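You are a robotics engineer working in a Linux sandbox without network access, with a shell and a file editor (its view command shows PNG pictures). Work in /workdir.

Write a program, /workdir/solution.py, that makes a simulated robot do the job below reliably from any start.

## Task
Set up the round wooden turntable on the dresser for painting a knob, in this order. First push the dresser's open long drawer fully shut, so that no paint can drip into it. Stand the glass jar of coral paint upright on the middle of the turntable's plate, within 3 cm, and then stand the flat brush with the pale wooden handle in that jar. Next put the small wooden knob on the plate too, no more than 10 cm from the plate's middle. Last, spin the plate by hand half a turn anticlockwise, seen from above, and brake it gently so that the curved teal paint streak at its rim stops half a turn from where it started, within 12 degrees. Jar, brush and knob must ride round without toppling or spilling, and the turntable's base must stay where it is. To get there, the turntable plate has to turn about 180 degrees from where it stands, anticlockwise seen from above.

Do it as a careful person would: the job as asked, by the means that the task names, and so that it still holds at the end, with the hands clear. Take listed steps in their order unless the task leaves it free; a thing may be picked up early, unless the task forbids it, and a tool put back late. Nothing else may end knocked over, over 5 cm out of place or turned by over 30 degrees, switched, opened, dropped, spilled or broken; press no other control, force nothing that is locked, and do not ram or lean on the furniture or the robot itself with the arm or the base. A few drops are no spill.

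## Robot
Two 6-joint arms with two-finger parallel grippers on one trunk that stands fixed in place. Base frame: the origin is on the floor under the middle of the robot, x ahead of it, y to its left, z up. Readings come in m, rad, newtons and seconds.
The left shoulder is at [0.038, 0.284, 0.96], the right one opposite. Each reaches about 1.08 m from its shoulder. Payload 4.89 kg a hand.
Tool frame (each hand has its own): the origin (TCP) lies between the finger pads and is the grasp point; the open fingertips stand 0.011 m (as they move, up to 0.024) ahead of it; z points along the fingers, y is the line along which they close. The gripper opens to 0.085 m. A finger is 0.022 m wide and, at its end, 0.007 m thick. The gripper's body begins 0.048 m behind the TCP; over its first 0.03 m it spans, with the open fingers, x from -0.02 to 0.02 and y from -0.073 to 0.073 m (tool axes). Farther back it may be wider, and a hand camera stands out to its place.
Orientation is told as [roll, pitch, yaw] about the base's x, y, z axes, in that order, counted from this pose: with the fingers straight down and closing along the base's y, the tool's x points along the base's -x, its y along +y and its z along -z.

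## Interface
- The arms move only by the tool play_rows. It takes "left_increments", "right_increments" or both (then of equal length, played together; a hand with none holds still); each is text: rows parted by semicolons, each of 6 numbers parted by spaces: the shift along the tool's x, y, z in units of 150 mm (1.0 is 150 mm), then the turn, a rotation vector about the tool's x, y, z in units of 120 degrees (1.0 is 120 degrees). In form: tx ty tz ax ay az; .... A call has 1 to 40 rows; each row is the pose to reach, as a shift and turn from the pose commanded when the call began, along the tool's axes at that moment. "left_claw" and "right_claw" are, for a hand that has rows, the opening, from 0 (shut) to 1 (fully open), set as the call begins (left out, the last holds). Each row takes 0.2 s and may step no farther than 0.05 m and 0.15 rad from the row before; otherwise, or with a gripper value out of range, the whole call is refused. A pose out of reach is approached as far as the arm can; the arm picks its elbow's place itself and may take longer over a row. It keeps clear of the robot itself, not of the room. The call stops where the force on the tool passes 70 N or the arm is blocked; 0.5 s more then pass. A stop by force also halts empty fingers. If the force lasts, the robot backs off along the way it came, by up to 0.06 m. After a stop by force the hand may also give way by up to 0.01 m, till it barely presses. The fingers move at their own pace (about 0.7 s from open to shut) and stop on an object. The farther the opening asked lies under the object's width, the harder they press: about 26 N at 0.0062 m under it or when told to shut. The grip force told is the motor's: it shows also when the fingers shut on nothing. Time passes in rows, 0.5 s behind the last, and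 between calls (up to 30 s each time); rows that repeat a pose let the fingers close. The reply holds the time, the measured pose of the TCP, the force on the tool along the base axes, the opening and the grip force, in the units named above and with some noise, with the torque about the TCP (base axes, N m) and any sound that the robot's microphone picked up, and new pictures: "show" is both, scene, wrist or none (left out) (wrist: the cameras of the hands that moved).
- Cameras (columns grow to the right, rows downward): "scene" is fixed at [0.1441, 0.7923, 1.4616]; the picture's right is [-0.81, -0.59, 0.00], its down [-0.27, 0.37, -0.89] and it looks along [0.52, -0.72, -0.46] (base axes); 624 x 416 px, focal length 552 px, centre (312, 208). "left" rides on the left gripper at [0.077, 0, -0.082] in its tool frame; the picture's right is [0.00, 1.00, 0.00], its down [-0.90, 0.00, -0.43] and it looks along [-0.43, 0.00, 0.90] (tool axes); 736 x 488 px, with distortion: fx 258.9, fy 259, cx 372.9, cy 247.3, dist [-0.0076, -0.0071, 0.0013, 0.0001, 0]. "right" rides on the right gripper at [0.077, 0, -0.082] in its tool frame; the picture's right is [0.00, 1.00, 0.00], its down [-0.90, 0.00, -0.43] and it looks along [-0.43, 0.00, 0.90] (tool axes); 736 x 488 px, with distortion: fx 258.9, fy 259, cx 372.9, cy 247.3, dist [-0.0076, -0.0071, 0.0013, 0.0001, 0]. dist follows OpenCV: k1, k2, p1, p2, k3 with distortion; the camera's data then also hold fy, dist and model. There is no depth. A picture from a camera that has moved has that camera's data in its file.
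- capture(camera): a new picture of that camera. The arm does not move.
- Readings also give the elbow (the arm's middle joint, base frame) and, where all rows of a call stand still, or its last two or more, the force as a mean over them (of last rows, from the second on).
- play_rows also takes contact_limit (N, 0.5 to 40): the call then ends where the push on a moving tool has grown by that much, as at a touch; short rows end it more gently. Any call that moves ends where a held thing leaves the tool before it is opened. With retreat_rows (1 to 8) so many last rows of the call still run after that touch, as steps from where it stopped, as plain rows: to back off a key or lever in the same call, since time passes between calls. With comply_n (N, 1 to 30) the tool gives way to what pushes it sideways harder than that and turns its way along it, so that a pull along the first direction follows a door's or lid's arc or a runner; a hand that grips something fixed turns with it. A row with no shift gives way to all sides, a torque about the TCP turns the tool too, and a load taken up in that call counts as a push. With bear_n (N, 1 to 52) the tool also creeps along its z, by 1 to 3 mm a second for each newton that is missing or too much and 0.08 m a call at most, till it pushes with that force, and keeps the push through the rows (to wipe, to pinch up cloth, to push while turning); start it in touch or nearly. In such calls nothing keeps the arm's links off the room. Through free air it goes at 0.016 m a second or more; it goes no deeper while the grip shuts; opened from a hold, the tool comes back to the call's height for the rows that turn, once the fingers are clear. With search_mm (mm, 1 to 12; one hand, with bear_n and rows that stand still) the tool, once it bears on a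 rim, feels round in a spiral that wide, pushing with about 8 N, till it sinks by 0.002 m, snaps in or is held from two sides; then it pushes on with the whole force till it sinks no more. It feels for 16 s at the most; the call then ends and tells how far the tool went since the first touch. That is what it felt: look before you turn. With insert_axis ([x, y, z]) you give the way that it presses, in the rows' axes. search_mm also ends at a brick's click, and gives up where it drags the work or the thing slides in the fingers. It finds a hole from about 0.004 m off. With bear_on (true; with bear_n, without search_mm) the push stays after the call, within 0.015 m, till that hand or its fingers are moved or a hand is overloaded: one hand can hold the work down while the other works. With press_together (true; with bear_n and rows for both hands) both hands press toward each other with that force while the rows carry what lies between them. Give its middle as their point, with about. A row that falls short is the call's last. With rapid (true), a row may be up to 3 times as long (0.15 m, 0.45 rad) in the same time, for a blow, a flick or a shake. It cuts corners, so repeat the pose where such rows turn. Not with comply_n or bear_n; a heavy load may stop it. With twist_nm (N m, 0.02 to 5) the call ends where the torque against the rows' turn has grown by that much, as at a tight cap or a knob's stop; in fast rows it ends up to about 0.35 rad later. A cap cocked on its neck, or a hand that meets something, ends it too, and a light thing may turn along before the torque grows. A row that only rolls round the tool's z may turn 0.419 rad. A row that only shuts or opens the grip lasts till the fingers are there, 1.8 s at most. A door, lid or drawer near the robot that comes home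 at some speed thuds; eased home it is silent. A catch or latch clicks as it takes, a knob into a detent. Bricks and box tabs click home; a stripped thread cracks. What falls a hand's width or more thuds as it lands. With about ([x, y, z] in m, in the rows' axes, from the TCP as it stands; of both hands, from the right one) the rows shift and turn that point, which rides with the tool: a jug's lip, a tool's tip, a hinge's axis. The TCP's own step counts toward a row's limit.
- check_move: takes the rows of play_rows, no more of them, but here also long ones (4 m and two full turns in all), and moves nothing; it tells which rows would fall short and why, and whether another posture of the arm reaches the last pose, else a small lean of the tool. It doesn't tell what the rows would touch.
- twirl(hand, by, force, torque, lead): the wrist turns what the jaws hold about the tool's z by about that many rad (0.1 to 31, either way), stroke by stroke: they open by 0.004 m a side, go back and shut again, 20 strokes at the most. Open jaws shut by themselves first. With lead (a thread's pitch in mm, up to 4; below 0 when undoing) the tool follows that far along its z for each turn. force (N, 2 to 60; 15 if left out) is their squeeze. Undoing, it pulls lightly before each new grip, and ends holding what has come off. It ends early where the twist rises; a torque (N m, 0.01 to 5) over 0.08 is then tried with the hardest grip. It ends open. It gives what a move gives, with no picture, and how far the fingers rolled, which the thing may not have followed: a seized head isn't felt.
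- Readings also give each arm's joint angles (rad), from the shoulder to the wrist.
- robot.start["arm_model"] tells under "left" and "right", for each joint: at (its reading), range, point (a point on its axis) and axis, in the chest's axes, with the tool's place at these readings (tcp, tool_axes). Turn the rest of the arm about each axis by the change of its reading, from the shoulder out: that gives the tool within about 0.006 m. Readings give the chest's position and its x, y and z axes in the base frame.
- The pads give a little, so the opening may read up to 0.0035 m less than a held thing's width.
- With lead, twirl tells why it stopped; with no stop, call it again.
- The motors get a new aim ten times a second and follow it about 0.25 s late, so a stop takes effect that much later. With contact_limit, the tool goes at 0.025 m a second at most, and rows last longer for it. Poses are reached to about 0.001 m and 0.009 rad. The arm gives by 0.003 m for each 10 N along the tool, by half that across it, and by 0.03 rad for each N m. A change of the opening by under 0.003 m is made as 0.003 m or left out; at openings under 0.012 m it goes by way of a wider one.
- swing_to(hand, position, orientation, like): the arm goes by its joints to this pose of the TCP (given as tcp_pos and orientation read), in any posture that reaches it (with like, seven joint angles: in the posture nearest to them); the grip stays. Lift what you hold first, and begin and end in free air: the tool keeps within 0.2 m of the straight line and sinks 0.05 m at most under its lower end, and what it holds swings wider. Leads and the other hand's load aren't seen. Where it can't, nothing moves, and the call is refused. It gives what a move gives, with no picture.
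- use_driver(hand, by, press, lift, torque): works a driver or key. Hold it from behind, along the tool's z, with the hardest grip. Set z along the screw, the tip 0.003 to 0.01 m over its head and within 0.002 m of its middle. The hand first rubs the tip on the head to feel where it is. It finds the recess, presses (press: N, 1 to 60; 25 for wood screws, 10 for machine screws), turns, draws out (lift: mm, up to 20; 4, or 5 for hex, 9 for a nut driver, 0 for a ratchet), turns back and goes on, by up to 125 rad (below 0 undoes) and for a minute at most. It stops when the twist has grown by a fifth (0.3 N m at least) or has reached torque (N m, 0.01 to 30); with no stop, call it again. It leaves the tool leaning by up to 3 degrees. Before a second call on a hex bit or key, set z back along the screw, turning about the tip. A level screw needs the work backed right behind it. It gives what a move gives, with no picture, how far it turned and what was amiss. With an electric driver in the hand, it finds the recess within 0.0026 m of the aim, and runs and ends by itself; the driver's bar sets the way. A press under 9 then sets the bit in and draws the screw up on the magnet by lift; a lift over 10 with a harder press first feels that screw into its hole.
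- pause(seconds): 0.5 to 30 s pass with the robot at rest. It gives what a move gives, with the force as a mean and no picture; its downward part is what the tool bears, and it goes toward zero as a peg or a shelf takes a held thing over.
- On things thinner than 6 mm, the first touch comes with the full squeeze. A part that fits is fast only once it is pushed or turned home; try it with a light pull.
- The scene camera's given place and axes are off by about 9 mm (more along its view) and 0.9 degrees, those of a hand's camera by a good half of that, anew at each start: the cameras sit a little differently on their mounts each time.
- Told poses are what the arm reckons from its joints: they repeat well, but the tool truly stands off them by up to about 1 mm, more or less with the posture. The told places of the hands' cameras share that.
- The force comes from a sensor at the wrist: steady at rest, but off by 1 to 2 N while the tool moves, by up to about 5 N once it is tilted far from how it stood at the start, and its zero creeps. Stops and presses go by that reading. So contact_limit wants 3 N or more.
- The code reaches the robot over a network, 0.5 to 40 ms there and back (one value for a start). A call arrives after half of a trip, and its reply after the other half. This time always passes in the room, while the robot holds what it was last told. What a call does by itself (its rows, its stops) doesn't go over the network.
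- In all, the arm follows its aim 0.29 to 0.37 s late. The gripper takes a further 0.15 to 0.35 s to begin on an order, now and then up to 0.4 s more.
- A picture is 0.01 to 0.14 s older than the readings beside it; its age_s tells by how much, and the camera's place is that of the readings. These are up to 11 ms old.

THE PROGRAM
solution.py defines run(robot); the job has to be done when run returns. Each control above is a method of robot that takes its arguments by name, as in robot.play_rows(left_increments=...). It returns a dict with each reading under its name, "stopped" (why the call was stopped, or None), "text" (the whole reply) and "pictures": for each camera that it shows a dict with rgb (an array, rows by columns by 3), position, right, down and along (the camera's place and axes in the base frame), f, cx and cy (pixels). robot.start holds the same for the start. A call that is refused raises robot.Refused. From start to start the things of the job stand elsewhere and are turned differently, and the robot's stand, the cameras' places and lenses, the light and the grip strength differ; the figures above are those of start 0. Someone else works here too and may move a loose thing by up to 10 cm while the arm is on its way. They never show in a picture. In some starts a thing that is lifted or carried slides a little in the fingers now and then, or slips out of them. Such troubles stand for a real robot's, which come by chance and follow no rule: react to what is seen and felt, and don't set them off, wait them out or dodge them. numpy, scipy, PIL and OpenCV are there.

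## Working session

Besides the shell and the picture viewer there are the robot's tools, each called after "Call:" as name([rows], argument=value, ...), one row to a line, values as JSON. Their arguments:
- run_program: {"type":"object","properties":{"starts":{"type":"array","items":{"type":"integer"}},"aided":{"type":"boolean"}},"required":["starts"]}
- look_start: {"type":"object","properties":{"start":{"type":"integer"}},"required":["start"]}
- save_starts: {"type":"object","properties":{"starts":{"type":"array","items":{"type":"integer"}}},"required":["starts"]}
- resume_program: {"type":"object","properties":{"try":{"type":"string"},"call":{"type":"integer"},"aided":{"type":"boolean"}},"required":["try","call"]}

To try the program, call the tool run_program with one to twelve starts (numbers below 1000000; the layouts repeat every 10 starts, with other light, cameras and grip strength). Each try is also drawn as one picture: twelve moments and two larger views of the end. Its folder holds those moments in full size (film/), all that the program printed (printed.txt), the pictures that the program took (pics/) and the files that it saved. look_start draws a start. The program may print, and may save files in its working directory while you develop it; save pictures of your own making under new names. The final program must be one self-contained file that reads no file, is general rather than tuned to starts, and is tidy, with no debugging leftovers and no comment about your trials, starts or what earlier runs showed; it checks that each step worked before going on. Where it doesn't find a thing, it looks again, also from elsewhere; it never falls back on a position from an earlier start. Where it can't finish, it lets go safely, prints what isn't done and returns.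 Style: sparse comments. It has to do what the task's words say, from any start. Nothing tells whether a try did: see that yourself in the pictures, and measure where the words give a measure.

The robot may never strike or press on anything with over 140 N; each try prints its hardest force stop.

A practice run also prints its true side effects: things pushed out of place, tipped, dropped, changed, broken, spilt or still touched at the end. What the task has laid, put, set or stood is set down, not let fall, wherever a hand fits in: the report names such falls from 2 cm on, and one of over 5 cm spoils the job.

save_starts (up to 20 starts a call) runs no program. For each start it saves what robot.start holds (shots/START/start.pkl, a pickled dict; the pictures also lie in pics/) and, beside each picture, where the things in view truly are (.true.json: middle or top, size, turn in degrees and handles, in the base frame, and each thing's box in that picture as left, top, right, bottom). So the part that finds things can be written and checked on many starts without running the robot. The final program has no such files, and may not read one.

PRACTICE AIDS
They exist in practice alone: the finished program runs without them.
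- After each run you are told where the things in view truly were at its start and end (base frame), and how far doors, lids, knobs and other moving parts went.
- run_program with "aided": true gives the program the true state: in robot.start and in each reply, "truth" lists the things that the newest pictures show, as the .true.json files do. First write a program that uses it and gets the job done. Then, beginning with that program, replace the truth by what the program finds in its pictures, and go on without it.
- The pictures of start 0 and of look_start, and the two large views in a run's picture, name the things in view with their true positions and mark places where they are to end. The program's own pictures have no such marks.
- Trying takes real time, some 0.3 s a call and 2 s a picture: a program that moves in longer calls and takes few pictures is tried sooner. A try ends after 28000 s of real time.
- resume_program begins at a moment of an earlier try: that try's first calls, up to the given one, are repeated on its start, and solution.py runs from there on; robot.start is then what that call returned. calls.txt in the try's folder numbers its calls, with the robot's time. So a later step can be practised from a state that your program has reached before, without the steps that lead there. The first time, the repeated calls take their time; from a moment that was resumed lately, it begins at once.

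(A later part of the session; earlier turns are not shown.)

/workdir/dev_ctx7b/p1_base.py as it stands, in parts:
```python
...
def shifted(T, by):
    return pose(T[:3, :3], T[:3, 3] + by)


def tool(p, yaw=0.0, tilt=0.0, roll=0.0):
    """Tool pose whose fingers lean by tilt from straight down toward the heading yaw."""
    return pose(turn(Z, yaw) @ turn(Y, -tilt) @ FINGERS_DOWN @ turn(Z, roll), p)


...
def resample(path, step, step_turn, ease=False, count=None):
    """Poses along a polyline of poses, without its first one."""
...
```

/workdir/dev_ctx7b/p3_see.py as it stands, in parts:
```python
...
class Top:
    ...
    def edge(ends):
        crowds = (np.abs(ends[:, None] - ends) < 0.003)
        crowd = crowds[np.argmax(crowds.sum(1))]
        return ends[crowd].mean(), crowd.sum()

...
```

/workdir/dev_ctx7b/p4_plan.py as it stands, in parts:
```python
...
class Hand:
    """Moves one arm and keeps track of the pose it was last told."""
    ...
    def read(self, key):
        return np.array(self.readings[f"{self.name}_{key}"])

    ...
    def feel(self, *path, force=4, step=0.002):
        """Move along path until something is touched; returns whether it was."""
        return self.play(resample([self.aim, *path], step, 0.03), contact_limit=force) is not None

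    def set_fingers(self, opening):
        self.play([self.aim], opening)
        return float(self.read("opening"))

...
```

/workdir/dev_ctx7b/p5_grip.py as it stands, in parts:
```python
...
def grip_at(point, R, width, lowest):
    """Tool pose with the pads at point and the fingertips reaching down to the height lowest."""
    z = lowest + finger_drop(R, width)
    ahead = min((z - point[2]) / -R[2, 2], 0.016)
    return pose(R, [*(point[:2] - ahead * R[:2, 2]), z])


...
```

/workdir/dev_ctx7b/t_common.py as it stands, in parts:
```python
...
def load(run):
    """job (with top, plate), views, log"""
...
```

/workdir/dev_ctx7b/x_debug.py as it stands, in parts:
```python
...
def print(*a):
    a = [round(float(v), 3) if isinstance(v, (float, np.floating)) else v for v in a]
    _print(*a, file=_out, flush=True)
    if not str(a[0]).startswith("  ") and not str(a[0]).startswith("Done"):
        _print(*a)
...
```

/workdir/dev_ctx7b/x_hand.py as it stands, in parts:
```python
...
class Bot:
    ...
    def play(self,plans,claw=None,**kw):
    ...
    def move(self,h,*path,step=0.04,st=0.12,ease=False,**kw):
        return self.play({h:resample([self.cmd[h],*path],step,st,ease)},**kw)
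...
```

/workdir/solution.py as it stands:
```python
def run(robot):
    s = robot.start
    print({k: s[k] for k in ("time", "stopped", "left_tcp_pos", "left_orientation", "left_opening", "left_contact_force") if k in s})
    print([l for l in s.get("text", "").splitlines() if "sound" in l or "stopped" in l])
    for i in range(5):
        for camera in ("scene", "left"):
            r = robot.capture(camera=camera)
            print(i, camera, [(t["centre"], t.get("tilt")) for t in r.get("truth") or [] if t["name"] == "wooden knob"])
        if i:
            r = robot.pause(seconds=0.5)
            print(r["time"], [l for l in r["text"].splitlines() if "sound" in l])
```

```bash
cd /workdir/dev
cat > mk_knob.py <<'E'
import sys,pickle,glob,re,numpy as np
tilt,opening,yaw=map(float,sys.argv[1:4]); knob=eval(sys.argv[4]) if len(sys.argv)>4 else (0.755,0.226)
s=pickle.load(open('/workdir/shots/3/start.pkl','rb'))
src=''.join(open(f).read() for f in sorted(glob.glob('/workdir/dev/p[1-9]_*.py')))
src=''.join(l for l in src.splitlines(True) if not re.match(r'\s*if DEBUG',l))
def plain(v): return {k:plain(x) for k,x in v.items()} if isinstance(v,dict) else [plain(x) for x in v] if isinstance(v,(list,tuple)) else v.tolist() if isinstance(v,np.ndarray) else v
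src+=f'''
MODEL={plain(s["arm_model"])!r}
def run(robot):
    readings=dict(robot.start, arm_model=MODEL)
    hand=Hand("left",robot,readings,{{n:np.eye(4) for n in HANDS}}); hand.opening=0.06
    def where():
        r=robot.capture(camera="scene")
        return [(t["centre"], t.get("tilt")) for t in r.get("truth") or [] if t["name"] == "wooden knob"]
    spot=np.array([*{knob},0.905]); head=spot+Z*0.021
    G=grip_at(head,tool(head,deg({yaw}),deg({tilt}))[:3,:3],0.033,spot[2]+0.003)
    hand.move(shifted(G,Z*0.045),step=0.02)
    for k in range(12):
        hand.feel(G,force=5,step=0.004)
        w=hand.set_fingers({opening})
        f=float(hand.read("gripper_force"))
        stop=None
        for leg in ([shifted(G,Z*0.012),shifted(G,(0,0.01,0.012))],[shifted(G,(0,0.01,0.056))],[shifted(G,(0.04,0.04,0.056))],[shifted(G,Z*0.056),shifted(G,Z*0.012)]):
            stop=hand.play(resample([hand.aim,*leg],0.018,0.063,True))
            if stop: break
        if stop or abs(hand.read("opening")-w)>0.001:
            print("lift",k,"w",w,"f",f,"->",hand.read("opening"),hand.read("gripper_force"),(stop or "")[:60],hand.tcp[:3,3].round(3),where())
        if stop:
            robot.pause(seconds=3); print(where()); return
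        hand.feel(shifted(G,-Z*0.003))
        hand.set_fingers(0.06)
        hand.move(shifted(G,Z*0.01))
    print("no slip",w,f,where())
'''
open('/workdir/solution.py','w').write(src)
E
python3 mk_knob.py 1 0 0
```

```text
(no output)
```

Call:
resume_program(try="025_start104563", call=82, aided=true)

```text
start 104563: the program ran to its end; ended at 175 s after 9 calls; force stops 0; side effects: wooden knob tipped; picture: runs/029_start104563/film.png
truly, at the start (base frame, m): middle dresser drawer middle [0.738, 0.0, 0.544], slid to 0.1 (shut 0.0, open 0.3); mixing jar middle [0.833, 0.479, 0.948], turned 74.0 degrees; turntable top [0.76, 0.0, 0.941], turned -90.0 degrees; flat brush middle [0.812, -0.23, 0.913], turned 0.0 degrees; wooden knob middle [0.755, 0.226, 0.92], turned 65.0 degrees; turntable plate middle [0.76, 0.0, 0.933], turned to -0.0 degrees (shut 0.0, open 360.0)
truly, at the end (base frame, m): middle dresser drawer middle [0.838, 0.0, 0.544], slid to -0.0 (shut 0.0, open 0.3); mixing jar middle [0.761, 0.001, 0.984], turned 39.0 degrees; turntable top [0.76, 0.0, 0.941], turned -90.0 degrees; flat brush middle [0.791, 0.022, 1.034], turned -144.0 degrees; wooden knob middle [0.766, 0.333, 0.919], turned 52.0 degrees; turntable plate middle [0.76, 0.0, 0.933], turned to 0.5 degrees (shut 0.0, open 360.0); left top dresser drawer middle [0.848, 0.22, 0.755], slid to 0.0 (shut 0.0, open 0.3); left top drawer pull middle [0.653, 0.22, 0.759], turned to 0.0 degrees (shut 0.0, open 100.0)
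truly, parts that move: middle dresser drawer slides from 0 (shut) to 300 (open) mm: 100 at the start, -0 to 100 on the way, -0 at the end; turntable plate turns from 0 (shut) to 360 (open) degrees: -0 at the start, -0 to 0.5 on the way, 0.5 at the end; right top drawer pull turns from 0 (shut) to 100 (open) degrees: 0 at the start, 0 to 0 on the way, 0 at the end; left top drawer pull turns from 0 (shut) to 100 (open) degrees: 0 at the start, 0 to 0 on the way, 0 at the end; right top dresser drawer slides from 0 (shut) to 300 (open) mm: 0 at the start, 0 to 0 on the way, 0 at the end; left top dresser drawer slides from 0 (shut) to 300 (open) mm: 0 at the start, 0 to 0 on the way, 0 at the end; left middle drawer pull turns from 0 (shut) to 100 (open) degrees: 0 at the start, 0 to 0 on the way, 0 at the end; right middle drawer pull turns from 0 (shut) to 100 (open) degrees: 0 at the start, 0 to 0 on the way, 0 at the end
lift 0 w 0.0337 f 28.0 -> 0.0033 1.7 stopped in row 5 (left hand): the held thing left the tool;  [0.793 0.264 0.987] [([0.766, 0.333, 0.919], 72)]
[([0.766, 0.333, 0.919], 72)]
```

```bash
cd /workdir; ls; ls dev; cat dev/mk_knob.py; wc -l dev/p*.py
```

```text
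dev
dev_ctx3a
dev_ctx4a
dev_ctx4b
dev_ctx4c
dev_ctx5a
dev_ctx6a
dev_ctx7a
dev_ctx7b
pics
runs
shots
solution.py
solution_final_017.py
solution_final_024.py
start0
build.py
e1.py
e2.py
e3.py
mk_knob.py
mont.py
p1_base.py
p2_cam.py
p3_see.py
p4_plan.py
p5_grip.py
p6_job.py
sub.py
t1.py
t10.py
t11.py
t12.py
t13.py
t14.py
t15.py
t16.py
t17.py
t18.py
t19.py
t20.py
t21.py
t22.py
t5.py
t6.py
t7.py
t8.py
t9.py
t_cal.py
t_col.py
t_common.py
t_kin.py
t_mc.py
t_o.py
t_plan.py
t_see.py
tr.sh
x_debug.py
x_grip.py
x_hand.py
x_inject.py
x_inject2.py
import sys,pickle,glob,re,numpy as np
tilt,opening,yaw=map(float,sys.argv[1:4]); knob=eval(sys.argv[4]) if len(sys.argv)>4 else (0.755,0.226)
s=pickle.load(open('/workdir/shots/3/start.pkl','rb'))
src=''.join(open(f).read() for f in sorted(glob.glob('/workdir/dev/p[1-9]_*.py')))
src=''.join(l for l in src.splitlines(True) if not re.match(r'\s*if DEBUG',l))
def plain(v): return {k:plain(x) for k,x in v.items()} if isinstance(v,dict) else [plain(x) for x in v] if isinstance(v,(list,tuple)) else v.tolist() if isinstance(v,np.ndarray) else v
src+=f'''
MODEL={plain(s["arm_model"])!r}
def run(robot):
    readings=dict(robot.start, arm_model=MODEL)
    hand=Hand("left",robot,readings,{{n:np.eye(4) for n in HANDS}}); hand.opening=0.06
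    def where():
        r=robot.capture(camera="scene")
        return [(t["centre"], t.get("tilt")) for t in r.get("truth") or [] if t["name"] == "wooden knob"]
    spot=np.array([*{knob},0.905]); head=spot+Z*0.021
    G=grip_at(head,tool(head,deg({yaw}),deg({tilt}))[:3,:3],0.033,spot[2]+0.003)
    hand.move(shifted(G,Z*0.045),step=0.02)
    for k in range(12):
        hand.feel(G,force=5,step=0.004)
        w=hand.set_fingers({opening})
        f=float(hand.read("gripper_force"))
        stop=None
        for leg in ([shifted(G,Z*0.012),shifted(G,(0,0.01,0.012))],[shifted(G,(0,0.01,0.056))],[shifted(G,(0.04,0.04,0.056))],[shifted(G,Z*0.056),shifted(G,Z*0.012)]):
            stop=hand.play(resample([hand.aim,*leg],0.018,0.063,True))
            if stop: break
        if stop or abs(hand.read("opening")-w)>0.001:
            print("lift",k,"w",w,"f",f,"->",hand.read("opening"),hand.read("gripper_force"),(stop or "")[:60],hand.tcp[:3,3].round(3),where())
        if stop:
            robot.pause(seconds=3); print(where()); return
        hand.feel(shifted(G,-Z*0.003))
        hand.set_fingers(0.06)
        hand.move(shifted(G,Z*0.01))
    print("no slip",w,f,where())
'''
open('/workdir/solution.py','w').write(src)
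  171 dev/p1_base.py
  203 dev/p2_cam.py
  441 dev/p3_see.py
  248 dev/p4_plan.py
  145 dev/p5_grip.py
  667 dev/p6_job.py
 1875 total
```

```bash
cd /workdir/dev; cat p1_base.py; cat p4_plan.py
```

```text
import collections
import contextlib
import functools
import itertools
import math

import cv2
import numpy as np
from scipy import ndimage
from scipy.optimize import least_squares
from scipy.spatial import cKDTree
from scipy.spatial.distance import cdist
from scipy.spatial.transform import Rotation

HANDS = ("left", "right")
X, Y, Z = np.eye(3)
FINGERS_DOWN = np.diag([-1.0, 1.0, -1.0])
deg = math.radians


class Trouble(Exception):
    """A step that could not be done."""


# ---------------------------------------------------------------- geometry

def unit(v):
    v = np.asarray(v, float)
    return v / np.linalg.norm(v)


def wrap(a):
    return (a + math.pi) % (2 * math.pi) - math.pi


def heading(a):
    return np.array([math.cos(a), math.sin(a), 0.0])


def bearing(v):
    return math.atan2(v[1], v[0])


def cross(a, b):
    return np.array([a[1] * b[2] - a[2] * b[1], a[2] * b[0] - a[0] * b[2], a[0] * b[1] - a[1] * b[0]])


def turn(axis, angle):
    return cv2.Rodrigues(np.asarray(axis, float) * angle)[0]


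def rotvec(R):
    return Rotation.from_matrix(R).as_rotvec()


def pose(R=np.eye(3), p=(0, 0, 0)):
    T = np.eye(4)
    T[:3, :3], T[:3, 3] = R, p
    return T


def inverse(T):
    return pose(T[:3, :3].T, -T[:3, :3].T @ T[:3, 3])


def apply(T, points):
    return np.asarray(points) @ T[:3, :3].T + T[:3, 3]


def shifted(T, by):
    return pose(T[:3, :3], T[:3, 3] + by)


def tool(p, yaw=0.0, tilt=0.0, roll=0.0):
    """Tool pose whose fingers lean by tilt from straight down toward the heading yaw."""
    return pose(turn(Z, yaw) @ turn(Y, -tilt) @ FINGERS_DOWN @ turn(Z, roll), p)


def gap(A, B):
    return np.linalg.norm(B[:3, 3] - A[:3, 3]), np.linalg.norm(rotvec(A[:3, :3].T @ B[:3, :3]))


def blend(A, B, s):
    R = A[:3, :3] @ turn(rotvec(A[:3, :3].T @ B[:3, :3]), s)
    return pose(R, A[:3, 3] + s * (B[:3, 3] - A[:3, 3]))


def resample(path, step, step_turn, ease=False, count=None):
    """Poses along a polyline of poses, without its first one."""
    spans = [max(d / step, a / step_turn, 1e-9) for d, a in (gap(A, B) for A, B in zip(path, path[1:]))]
    marks = np.concatenate([[0], np.cumsum(spans)])
    count = count or max(1, math.ceil(marks[-1] * (1.5 if ease else 1)))
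    s = np.arange(1, count + 1) / count
    if ease:
        s = s * s * (3 - 2 * s)
    out = []
    for at in s * marks[-1]:
        i = min(np.searchsorted(marks, at, "right") - 1, len(spans) - 1)
        out.append(blend(path[i], path[i + 1], (at - marks[i]) / spans[i]))
    return out


def angle_about(axis, a, b):
    return math.atan2(axis @ cross(a, b), a @ b - (axis @ a) * (axis @ b))


# ---------------------------------------------------------------- arm model

class Arm:
    """Kinematics of a six-joint arm whose second to fourth axes are parallel."""

    REAL = [0, 1, 3, 4, 5, 6]

    def __init__(self, model, chest):
        self.rest = np.array(model["at"])[self.REAL]
        self.low, self.high = np.array(model["range"])[self.REAL].T
        self.point = apply(chest, np.array(model["point"])[self.REAL])
        self.axis = np.array([unit(chest[:3, :3] @ model["axis"][i]) for i in self.REAL])
        axes = Rotation.from_matrix(np.array(model["tool_axes"]).T).as_matrix()
        self.tcp = chest @ pose(axes, model["tcp"])
        self.base = self.point[0]
        z = self.tcp[:3, 2]
        self.hand_length = (self.tcp[:3, 3] - self.point[4]) @ z
        self.wrist = self.tcp[:3, 3] - self.hand_length * z

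    def frames(self, q):
        """Displacement of each link from the model's posture."""
        out, T = [], np.eye(4)
        for a, p, d in zip(self.axis, self.point, q - self.rest):
            R = turn(a, d)
            T = T @ pose(R, p - R @ p)
            out.append(T)
        return out

    def forward(self, q):
        return self.frames(q)[-1] @ self.tcp

    def solve(self, T, like):
        """Joint angles for pose T in the posture of like, or None."""
        a, p, n = self.axis, self.point, self.axis[1]
        wrist = T[:3, 3] - self.hand_length * T[:3, 2] - self.base
        side = (self.wrist - self.base) @ n
        if math.hypot(*wrist[:2]) < abs(side) + 0.05:
            return None
        d = np.zeros(6)
        ahead = cross(n, Z)
        d[0] = a[0][2] * wrap(bearing(wrist) - math.asin(side / math.hypot(*wrist[:2])) - bearing(ahead))
        undo = turn(a[0], -d[0])
        R, wrist = undo @ T[:3, :3], undo @ wrist + self.base
        across = cross(n, R[:, 2])
        if np.linalg.norm(across) < 0.02:
            return None
        across = unit(across) * np.sign(cross(n, self.tcp[:3, 2]) @ a[4]) * np.sign(like[4] * self.rest[4])
        total = angle_about(n, a[4], across)
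        R = turn(n, -total) @ R
        d[4] = angle_about(a[4], self.tcp[:3, 2], R[:, 2])
        d[5] = angle_about(a[5], self.tcp[:3, 0], turn(a[4], -d[4]) @ R[:, 0])
        flat = lambda v: v - (v @ n) * n
        upper, fore = flat(p[2] - p[1]), flat(p[3] - p[2])
        goal = flat(wrist - turn(n, total) @ (self.wrist - p[3]) - p[1])
        c = (goal @ goal - upper @ upper - fore @ fore) / (2 * math.sqrt((upper @ upper) * (fore @ fore)))
        if abs(c) > 1:
            return None
        bent = angle_about(n, upper, fore)
        d[2] = math.copysign(math.acos(c), bent) - bent
        d[1] = angle_about(n, upper + turn(n, d[2]) @ fore, goal)
        d[3] = (total - d[1] - d[2]) * np.sign(a[3] @ n)
        d[2] *= np.sign(a[2] @ n)
        middle = (self.low + self.high) / 2
        q = middle + wrap(self.rest + d - middle)
        return q if np.all(q > self.low + 0.05) and np.all(q < self.high - 0.05) else None


# ---------------------------------------------------------------- keeping clear

def box(frame, low, high):
    back, middle, half = inverse(frame), np.add(low, high) / 2, np.subtract(high, low) / 2

    def distance(points):
        d = np.abs(apply(back, points) - middle) - half
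        return np.linalg.norm(np.maximum(d, 0), axis=1) + np.minimum(d.max(1), 0)
    return distance


def post(foot, radius, height):
    def distance(points):
        out = np.linalg.norm(points[:, :2] - foot[:2], axis=1) - radius
        up = np.abs(points[:, 2] - foot[2] - height / 2) - height / 2
        return np.hypot(np.maximum(out, 0), np.maximum(up, 0)) + np.minimum(np.maximum(out, up), 0)
    return distance


def beads(balls):
    return lambda points: (cdist(points, balls[:, :3]) - balls[:, 3]).min(1)


def carried(T, balls):
    return np.column_stack([apply(T, balls[:, :3]), balls[:, 3]])


def chain(a, b, radius, count):
    return np.column_stack([np.linspace(a, b, count), np.full(count, radius)])


# Bodies as rows of x, y, z and radius.
BALLS = {
    "jar": np.array([[*p, 0.004] for p in round_shape((0.038, 0.004), (0.038, 0.04), (0.038, 0.081), count=16)]),
    "knob": np.array([[0, 0, 0.019, 0.017], [0, 0, 0.010, 0.010]]),
    "brush": np.vstack([chain((-0.099, 0, 0), (0.0, 0, 0), 0.008, 9)]
                       + [chain((0.02, y, 0), (0.099, y, 0), 0.008, 7) for y in (-0.012, 0.012)]),
}
PALM = np.array([(0, 0, -0.068, 0.022), (0, 0, -0.105, 0.044), (0, 0, -0.135, 0.044),
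                 (0.084, 0, -0.095, 0.035), (0.055, 0, -0.122, 0.022)])


@functools.lru_cache(None)
def finger_balls(opening):
    tip, y = tip_ahead(opening), opening / 2
    side = [(x * wide, y + out, tip - back, r) for x in (-1, 1) for wide, out, back, r in
            ((0.008, 0.0045, 0.003, 0.003), (0.008, 0.005, 0.014, 0.004), (0.007, 0.009, 0.025, 0.006),
             (0.005, 0.014, 0.037, 0.009), (0.005, 0.022, 0.051, 0.009))]
    side += [(0, y + 0.015, -0.042, 0.018), (0, 0.03 + 0.6 * y, -0.063, 0.022)]
    return np.vstack([side, np.multiply(side, (1, -1, 1, 1))])


def arm_balls(arm):
    """For each joint from the shoulder's lift on, the link that it moves."""
    p, n, z = arm.point, arm.axis[1], arm.tcp[:3, 2]
    upper_end = p[2] + n * ((p[1] - p[2]) @ n)
    return {1: np.vstack([chain((p[1] + upper_end) / 2, upper_end, 0.062, 4), [[*upper_end, 0.08]]]),
            2: np.vstack([[[*p[2], 0.075]], chain(p[2], p[3], 0.052, 8)]),
            3: chain(p[3] - 0.025 * unit(p[4] - p[3]), p[4], 0.057, 4),
            4: chain(p[4] - 0.015 * unit(arm.wrist - p[4]), arm.wrist, 0.057, 3),
            5: chain(arm.wrist - 0.025 * z, arm.wrist + 0.08 * z, 0.054, 3)}


class Planner:
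    """Checks poses and paths of one hand, with its opening and load, against a set of solids."""

    def __init__(self, hand, solids, opening, load=np.zeros((0, 4))):
        self.hand, self.solids = hand, solids
        self.front = np.vstack([finger_balls(opening), load])

    def room(self, T, touching=(), q=None):
        """Least clearance at T, or -1 out of reach. Fingers and load may meet the solids named in touching."""
        q = self.hand.reach(T) if q is None else q
        if q is None:
            return -1.0
        balls, n = np.vstack([carried(T, self.front), carried(T, PALM), self.hand.balls(q)]), len(self.front)
        return min((solid(balls[:, :3]) - balls[:, 3])[n if name in touching else 0:].min()
                   for name, solid in self.solids.items())

    def line(self, path, touching=(), wanted=0.0):
        """Least clearance along straight moves through path; gives up once it is under wanted."""
        least, before = 1.0, None
        for T in [path[0], *resample(path, 0.015, 0.1)]:
            q = self.hand.reach(T)
            if q is None or (before is not None and np.abs(q - before).max() > 0.5):
                return -1.0
            least, before = min(least, self.room(T, touching, q)), q
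            if least < wanted:
                break
        return least

    def clears(self, path, under, growth=0.1):
        """Whether a load that is lifted off the solids named in under gets along path with a growing margin."""
        first = self.room(path[0], under) - 0.003
        return self.line(path, under, -0.04) > -0.04 and all(
            self.room(T, under) >= min(0.015, first + growth * gap(path[0], T)[0]) for T in resample(path, 0.012, 0.1))

    def route(self, start, goal):
        """Poses of a free way from start to goal by the joints, or None."""
        hand, arm = self.hand, self.hand.arm
        first, last = arm.solve(start, arm.rest), hand.reach(goal)
        if first is None or last is None:
            return None
        at_first, at_last = self.room(start, q=first) - 0.003, self.room(goal) - 0.003

        def raised(T, up, back):
            return shifted(T, Z * up - back * heading(hand.toward(T[:3, 3])))

        def free(q):
            T = arm.forward(q)
            wanted = min(0.025, at_first + 0.2 * gap(T, start)[0], at_last + 0.2 * gap(T, goal)[0])
            return self.room(T, q=q) >= wanted

        ways = [[]]
        for by in ((0.05, 0.02), (0.12, 0.05), (0.2, 0.16)):
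            ways += [[raised(start, *by)], [raised(goal, *by)], [raised(start, *by), raised(goal, *by)]]
        ways += [[hand.home], [raised(start, 0.12, 0.05), hand.home, raised(goal, 0.12, 0.05)]]
        for way in ways:
            stops = [first, *map(hand.reach, way), last]
            if any(q is None for q in stops):
                continue
            qs = [q for a, b in zip(stops, stops[1:])
                  for q in np.linspace(a, b, int(np.abs(b - a).max() / 0.05) + 2)[1:]]
            if all(map(free, qs)):
                return [*map(arm.forward, qs[:-1]), goal]
        return None


# ---------------------------------------------------------------- hands

class Hand:
    """Moves one arm and keeps track of the pose it was last told."""

    def __init__(self, name, robot, readings, mounts):
        self.name, self.robot, self.readings, self.mounts = name, robot, readings, mounts
        chest = pose(Rotation.from_matrix(np.array(readings["chest axes"]).T).as_matrix(), readings["chest position"])
        self.arm = Arm(readings["arm_model"][name], chest)
        self.links = arm_balls(self.arm)
        self.side = 1 if name == "left" else -1
        self.home = tool((0.44, 0.38 * self.side, 1.3), deg(-35) * self.side, deg(20))
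        self.aim, self.opening = self.tcp, 0.085
        self.holds, self.grip = None, None

    def read(self, key):
        return np.array(self.readings[f"{self.name}_{key}"])

    @property
    def tcp(self):
        R = Rotation.from_euler("xyz", self.read("orientation")).as_matrix()
        return pose(R @ FINGERS_DOWN, self.read("tcp_pos"))

    @property
    def joints(self):
        return self.read("joint angles")[Arm.REAL]

    def toward(self, p):
        """The heading in which the fingers best lean to reach p."""
        return bearing(np.asarray(p) - self.arm.base) + deg(10) * self.side

    def reach(self, T):
        """Joint angles for T that keep away from the stretched elbow and the flat wrist."""
        q = self.arm.solve(T, self.arm.rest)
        return q if q is not None and q[2] > 0.24 and 0.3 < abs(q[4]) < 2.8 else None

    def balls(self, q):
        frames = self.arm.frames(q)
        return np.vstack([carried(frames[k], balls) for k, balls in self.links.items()])

    def covers(self):
        """Point sets that enclose the gripper."""
        y = float(self.read("opening")) / 2
        boxes = [(0.012, y + 0.011, -0.01, 0.026), (0.016, y + 0.035, -0.09, -0.01), (0.045, 0.045, -0.25, -0.07)]
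        return [apply(self.aim, list(itertools.product((-x, x), (-y, y), z))) for x, y, *z in boxes]

    def body(self, T):
        q = self.arm.solve(T, self.arm.rest)
        gripper = carried(T, np.vstack([PALM, finger_balls(self.opening)]))
        return np.vstack([self.balls(self.joints if q is None else q), gripper])

    def rows(self, poses):
        steps = [inverse(self.aim) @ T for T in poses]
        rows = [(*S[:3, 3] / 0.15, *rotvec(S[:3, :3]) / deg(120)) for S in steps]
        return "; ".join(" ".join(f"{v:.5f}" for v in row) for row in rows)

    def note(self, poses, stopped):
        """Update the aim after a call with these rows."""
        if not stopped:
            self.aim = poses[-1]
        elif "row's line" in stopped:
            here = self.tcp
            self.aim = min(resample([self.aim, *poses], 0.0004, 0.004), key=lambda T: np.dot(gap(T, here), (1, 0.02)))
        else:
            self.aim = self.tcp

    def play(self, poses, opening=None, **options):
        """Play poses as rows; returns why the arm stopped early, or None."""
        if opening is not None:
            self.opening = opening
            options[f"{self.name}_claw"] = opening / 0.085
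        for i in range(0, len(poses), 40):
            part = poses[i:i + 40]
            reply = self.robot.play_rows(**{f"{self.name}_increments": self.rows(part)}, **options)
            self.readings.update(reply)
            self.note(part, reply["stopped"])
            if DEBUG: print("     .", self.name[0], reply["time"], self.tcp[:3, 3], self.read("contact_force"), self.read("opening"), (reply["stopped"] or "")[:75], reply.get("sound") or "")
            if self.holds and ("left the tool" in (reply["stopped"] or "") or self.read("opening") < 0.002):
                raise Trouble(f"the {self.holds} slipped out of the fingers")
            if reply["stopped"]:
                return reply["stopped"]
        return None

    def move(self, *path, step=0.04, opening=None, ease=False):
        """Move through free air."""
        self.settle(self.play(resample([self.aim, *path], step, 3.5 * step, ease), opening))

    def settle(self, stopped):
        off, turned = gap(self.aim, self.tcp)
        if stopped or off > 0.02 or turned > 0.1:
            self.play(resample([self.aim, self.tcp], 0.04, 0.12))
            raise Trouble(f"the {self.name} arm didn't get to its place ({stopped or 'out of reach'})")
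        if off > 0.002 or turned > 0.012:
            self.aim = self.tcp

    def feel(self, *path, force=4, step=0.002):
        """Move along path until something is touched; returns whether it was."""
        return self.play(resample([self.aim, *path], step, 0.03), contact_limit=force) is not None

    def set_fingers(self, opening):
        self.play([self.aim], opening)
        return float(self.read("opening"))

    def look(self):
        reply = self.robot.capture(camera=self.name)
        if DEBUG: record(self, reply)
        return View(self.name, reply["pictures"][self.name], self.mounts, float(self.read("opening")))


def move_together(hands, goals):
    count = max(len(resample([h.aim, g], 0.04, 0.12)) for h, g in zip(hands, goals))
    paths = [resample([h.aim, g], 0.04, 0.12, count=count) for h, g in zip(hands, goals)]
    reply = hands[0].robot.play_rows(**{f"{h.name}_increments": h.rows(p) for h, p in zip(hands, paths)})
    hands[0].readings.update(reply)
    for h, p in zip(hands, paths):
        h.note(p, reply["stopped"])
    for h in hands:
        h.settle(reply["stopped"])
```

```bash
cd /workdir/dev; cat p5_grip.py
```

```text
# ---------------------------------------------------------------- ways to grip and to set down

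# cost: how unwelcome the choice is; width: what the shut fingers should read; rise: the offset from
# which the open fingers come in.
Grip = collections.namedtuple("Grip", "cost pose width opening rise")
# legs lead from the grip to a pose over the place where the thing is set; away leads off from there.
Plan = collections.namedtuple("Plan", "cost hand grip place legs away")
# Degrees by which the fingers may lean, and by which they may turn from the arm's own heading.
TILTS, SWINGS = (10, 20, 30, 38, 45), (0, -25, 25, -50, 50, -80, 80)


def finger_drop(R, opening):
    """How far the lowest corner of the fingertips lies under the TCP."""
    return -tip_ahead(opening) * R[2, 2] + 0.011 * abs(R[2, 0]) + (opening / 2 + 0.004) * abs(R[2, 1])


def grip_at(point, R, width, lowest):
    """Tool pose with the pads at point and the fingertips reaching down to the height lowest."""
    z = lowest + finger_drop(R, width)
    ahead = min((z - point[2]) / -R[2, 2], 0.016)
    return pose(R, [*(point[:2] - ahead * R[:2, 2]), z])


def jar_grips(hand, place):
    """The jar is as wide as the gripper opens, so it is pinched by its wall."""
    foot = place[:3, 3]
    for tilt, swing, side in itertools.product(TILTS, SWINGS, (1, -1)):
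        yaw = hand.toward(foot) + deg(swing)
        wall = foot + side * 0.038 * heading(yaw + math.pi / 2) + Z * (JAR_HEIGHT - 0.016)
        G = grip_at(wall, tool(foot, yaw, deg(tilt))[:3, :3], 0.005, foot[2] + JAR_HEIGHT - 0.033)
        yield Grip(tilt / 30 + abs(swing) / 80, G, 0.006, 0.030, Z * 0.048)


def knob_grips(hand, place):
    """The fingers close across the head; at need a lying knob is also taken askew to its axis."""
    head, spot = apply(place, Z * 0.021), spot_under("knob", place)
    ways = [(abs(swing) / 80, head, hand.toward(head) + deg(swing)) for swing in (*SWINGS, -110, 110)]
    if abs(place[2, 2]) < 0.7:
        middle = np.array([*spot[:2], head[2]])
        ways = [(1.5 * (a % 180 > 0), middle if a % 180 else head, bearing(place[:3, 2]) + deg(a))
                for a in range(0, 360, 30)]
    for (cost, point, yaw), tilt, roll, opening in itertools.product(ways, (1, *TILTS), (0, math.pi), (0.06, 0.046)):
        G = grip_at(point, tool(point, yaw, deg(tilt), roll)[:3, :3], 0.033, spot[2] + 0.003)
        yield Grip(cost + abs(tilt - 20) / 30 + (opening < 0.05) + roll / 6, G, 0.033, opening, Z * 0.045)


def brush_grips(place):
    """The fingers close across handle or ferrule, at stations given by x, width, cost and taper. The handle
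    holds best where it widens toward the pads' lower corner, so each taper suits one sense of the tilt."""
    stations = ((-0.045, 0.026, 0.0, 1), (-0.064, 0.026, 0.1, -1), (-0.02, 0.023, 0.2, 1), (0.035, 0.038, 0.6, 0),
                (0.052, 0.038, 0.8, 0), (-0.085, 0.023, 1.2, -1))
    for (x, width, cost, taper), tilt, roll, spare in itertools.product(
            stations, (12, 0, 23, -12, 33, -23, 42, -33, -42), (0, math.pi), (0.021, 0.011)):
        R, point = place[:3, :3] @ tool((0, 0, 0), 0, deg(tilt), roll)[:3, :3], apply(place, x * X)
        G = grip_at(point, R, width, point[2] - BRUSH_THICK / 2 + 0.0005)
        cost += abs(tilt - 10) / 50 + 1.2 * (taper * tilt < 0) + 0.5 * (spare < 0.02) + roll / 15
        yield Grip(cost, G, width, width + spare, 0.035 * R[:, 2] / R[2, 2])


def suits_jar(held):
    """Whether a grip, given in the brush's frame, is clear of the part that dips in and near enough to its weight."""
    return -0.068 < held[0, 3] < 0.005


GRIPS = {"jar": jar_grips, "knob": knob_grips, "brush": lambda _, place: brush_grips(place)}


def approach(grip):
    """Poses from which the hand looks at the thing, first from farther off, and the grip itself."""
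    near = shifted(grip.pose, grip.rise)
    return [shifted(near, -0.075 * near[:3, 2] - 0.025 * X), near, grip.pose]


def grip_room(planners, grips):
    """The most clearance that one of these grips leaves on its way in to a thing on the top."""
    return max(min(p.room(G, ("top",)) for G in approach(grip)) for p in planners for grip in grips)


def tightness(room):
    """Cost of a small clearance."""
    return math.inf if room < 0.002 else max(0.0, 0.03 / (room + 0.008) - 0.8)


def round_places(name, hand, place, grip, spots, tilt=0.0):
    """Places on the spots, each with its cost, at which a round thing's axis has about the given tilt."""
    closing, axis = grip.pose[:3, 1], place[:3, 2]
    tilted = lambda R: abs((R @ axis)[2] - math.cos(tilt)) < 0.05
    ways = [np.eye(3)] if tilted(np.eye(3)) and tilt else [
        turn(closing, wrap(wanted - angle_about(closing, Z, axis))) for wanted in {tilt, -tilt}]
    for R in filter(tilted, ways):
        fingers = R @ grip.pose[:3, 2]
        if fingers[2] > -0.6:
            continue
        for (cost, spot), swing in itertools.product(spots, (*SWINGS, -110, 110, -145, 145, 180)):
            by = wrap(hand.toward(spot) + deg(swing) - bearing(fingers))
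            yield cost + abs(swing) / 160 + abs(by) / 4, resting(name, turn(Z, by) @ R @ place[:3, :3], spot)


def brush_places(hand, jar):
    """The brush leans away from the gripper, so that it comes to rest on the rim and not in the palm."""
    for lean, swing in itertools.product((31, 24), range(-165, 181, 15)):
        azimuth = hand.toward(jar) + deg(swing)
        place = shifted(leaning_brush(jar, azimuth, deg(lean)), -0.004 * heading(azimuth))
        yield abs(lean - 31) / 10 + abs(swing) / 180, place


def descent(name, place):
    """Poses by which a thing comes down to just over its place; the brush enters the jar in the middle."""
    if not is_standing_brush(name, place):
        return [shifted(place, Z * 0.02), shifted(place, Z * 0.012)]
    inward = -0.018 * heading(bearing(place[:3, 0]))
    return [shifted(place, by) for by in (inward + Z * (JAR_HEIGHT + 0.03), inward + Z * 0.053, Z * 0.012)]


def lifts(start, outward):
    """Ways up from start: straight, or after drawing the thing out from under the plate's rim."""
    yield [shifted(start, Z * 0.045)]
    for by in (0.015, 0.025):
        yield [shifted(start, outward * by + Z * 0.002), shifted(start, outward * (by + 0.005) + Z * 0.045)]


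def level_paths(start, goal):
    """Ways from start to over goal that keep a thing upright and low: along, up and across."""
    low, over = shifted(start, Z * 0.012), shifted(goal, Z * 0.02)
    at = lambda s, z: shifted(blend(low, over, s), Z * (z - blend(low, over, s)[2, 3]))
    for up, flat in [*((0.02, s) for s in np.linspace(0.84, 0, 15)), (0.06, 0), (0.11, 0)]:
        height = max(goal[2, 3], start[2, 3]) + up
        yield [[low, at(flat, low[2, 3])], [at(flat, height)], [at(1, height), over]]


def brush_pushes(place):
    """Level pushes on the lying brush: the point of contact, its way and the poses the brush slides through."""
    contacts = [((-BRUSH_HALF, 0, 0), X), ((BRUSH_HALF, 0, 0), -X)]
    contacts += [((x, side * half, 0), -side * Y) for side in (1, -1)
                 for x, half in ((-0.09, 0.011), (-0.02, 0.012), (0.05, 0.018), (0.09, 0.02))]
    for (contact, inward), slant in itertools.product(contacts, (0, -0.5, 0.5)):
        step, slide = 0.01 * heading(bearing(place[:3, :3] @ inward) + slant), [place]
        for count in range(1, 9):
            lever = slide[-1][:3, :3] @ contact
            angle = cross(lever, step)[2] / (lever @ lever + BRUSH_HALF ** 2 / 3)
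            slide.append(pose(turn(Z, angle) @ slide[-1][:3, :3], slide[-1][:3, 3] + step - cross(Z * angle, lever)))
            if count in (3, 5, 8):
                yield apply(place, contact), count * step, slide[:]
```

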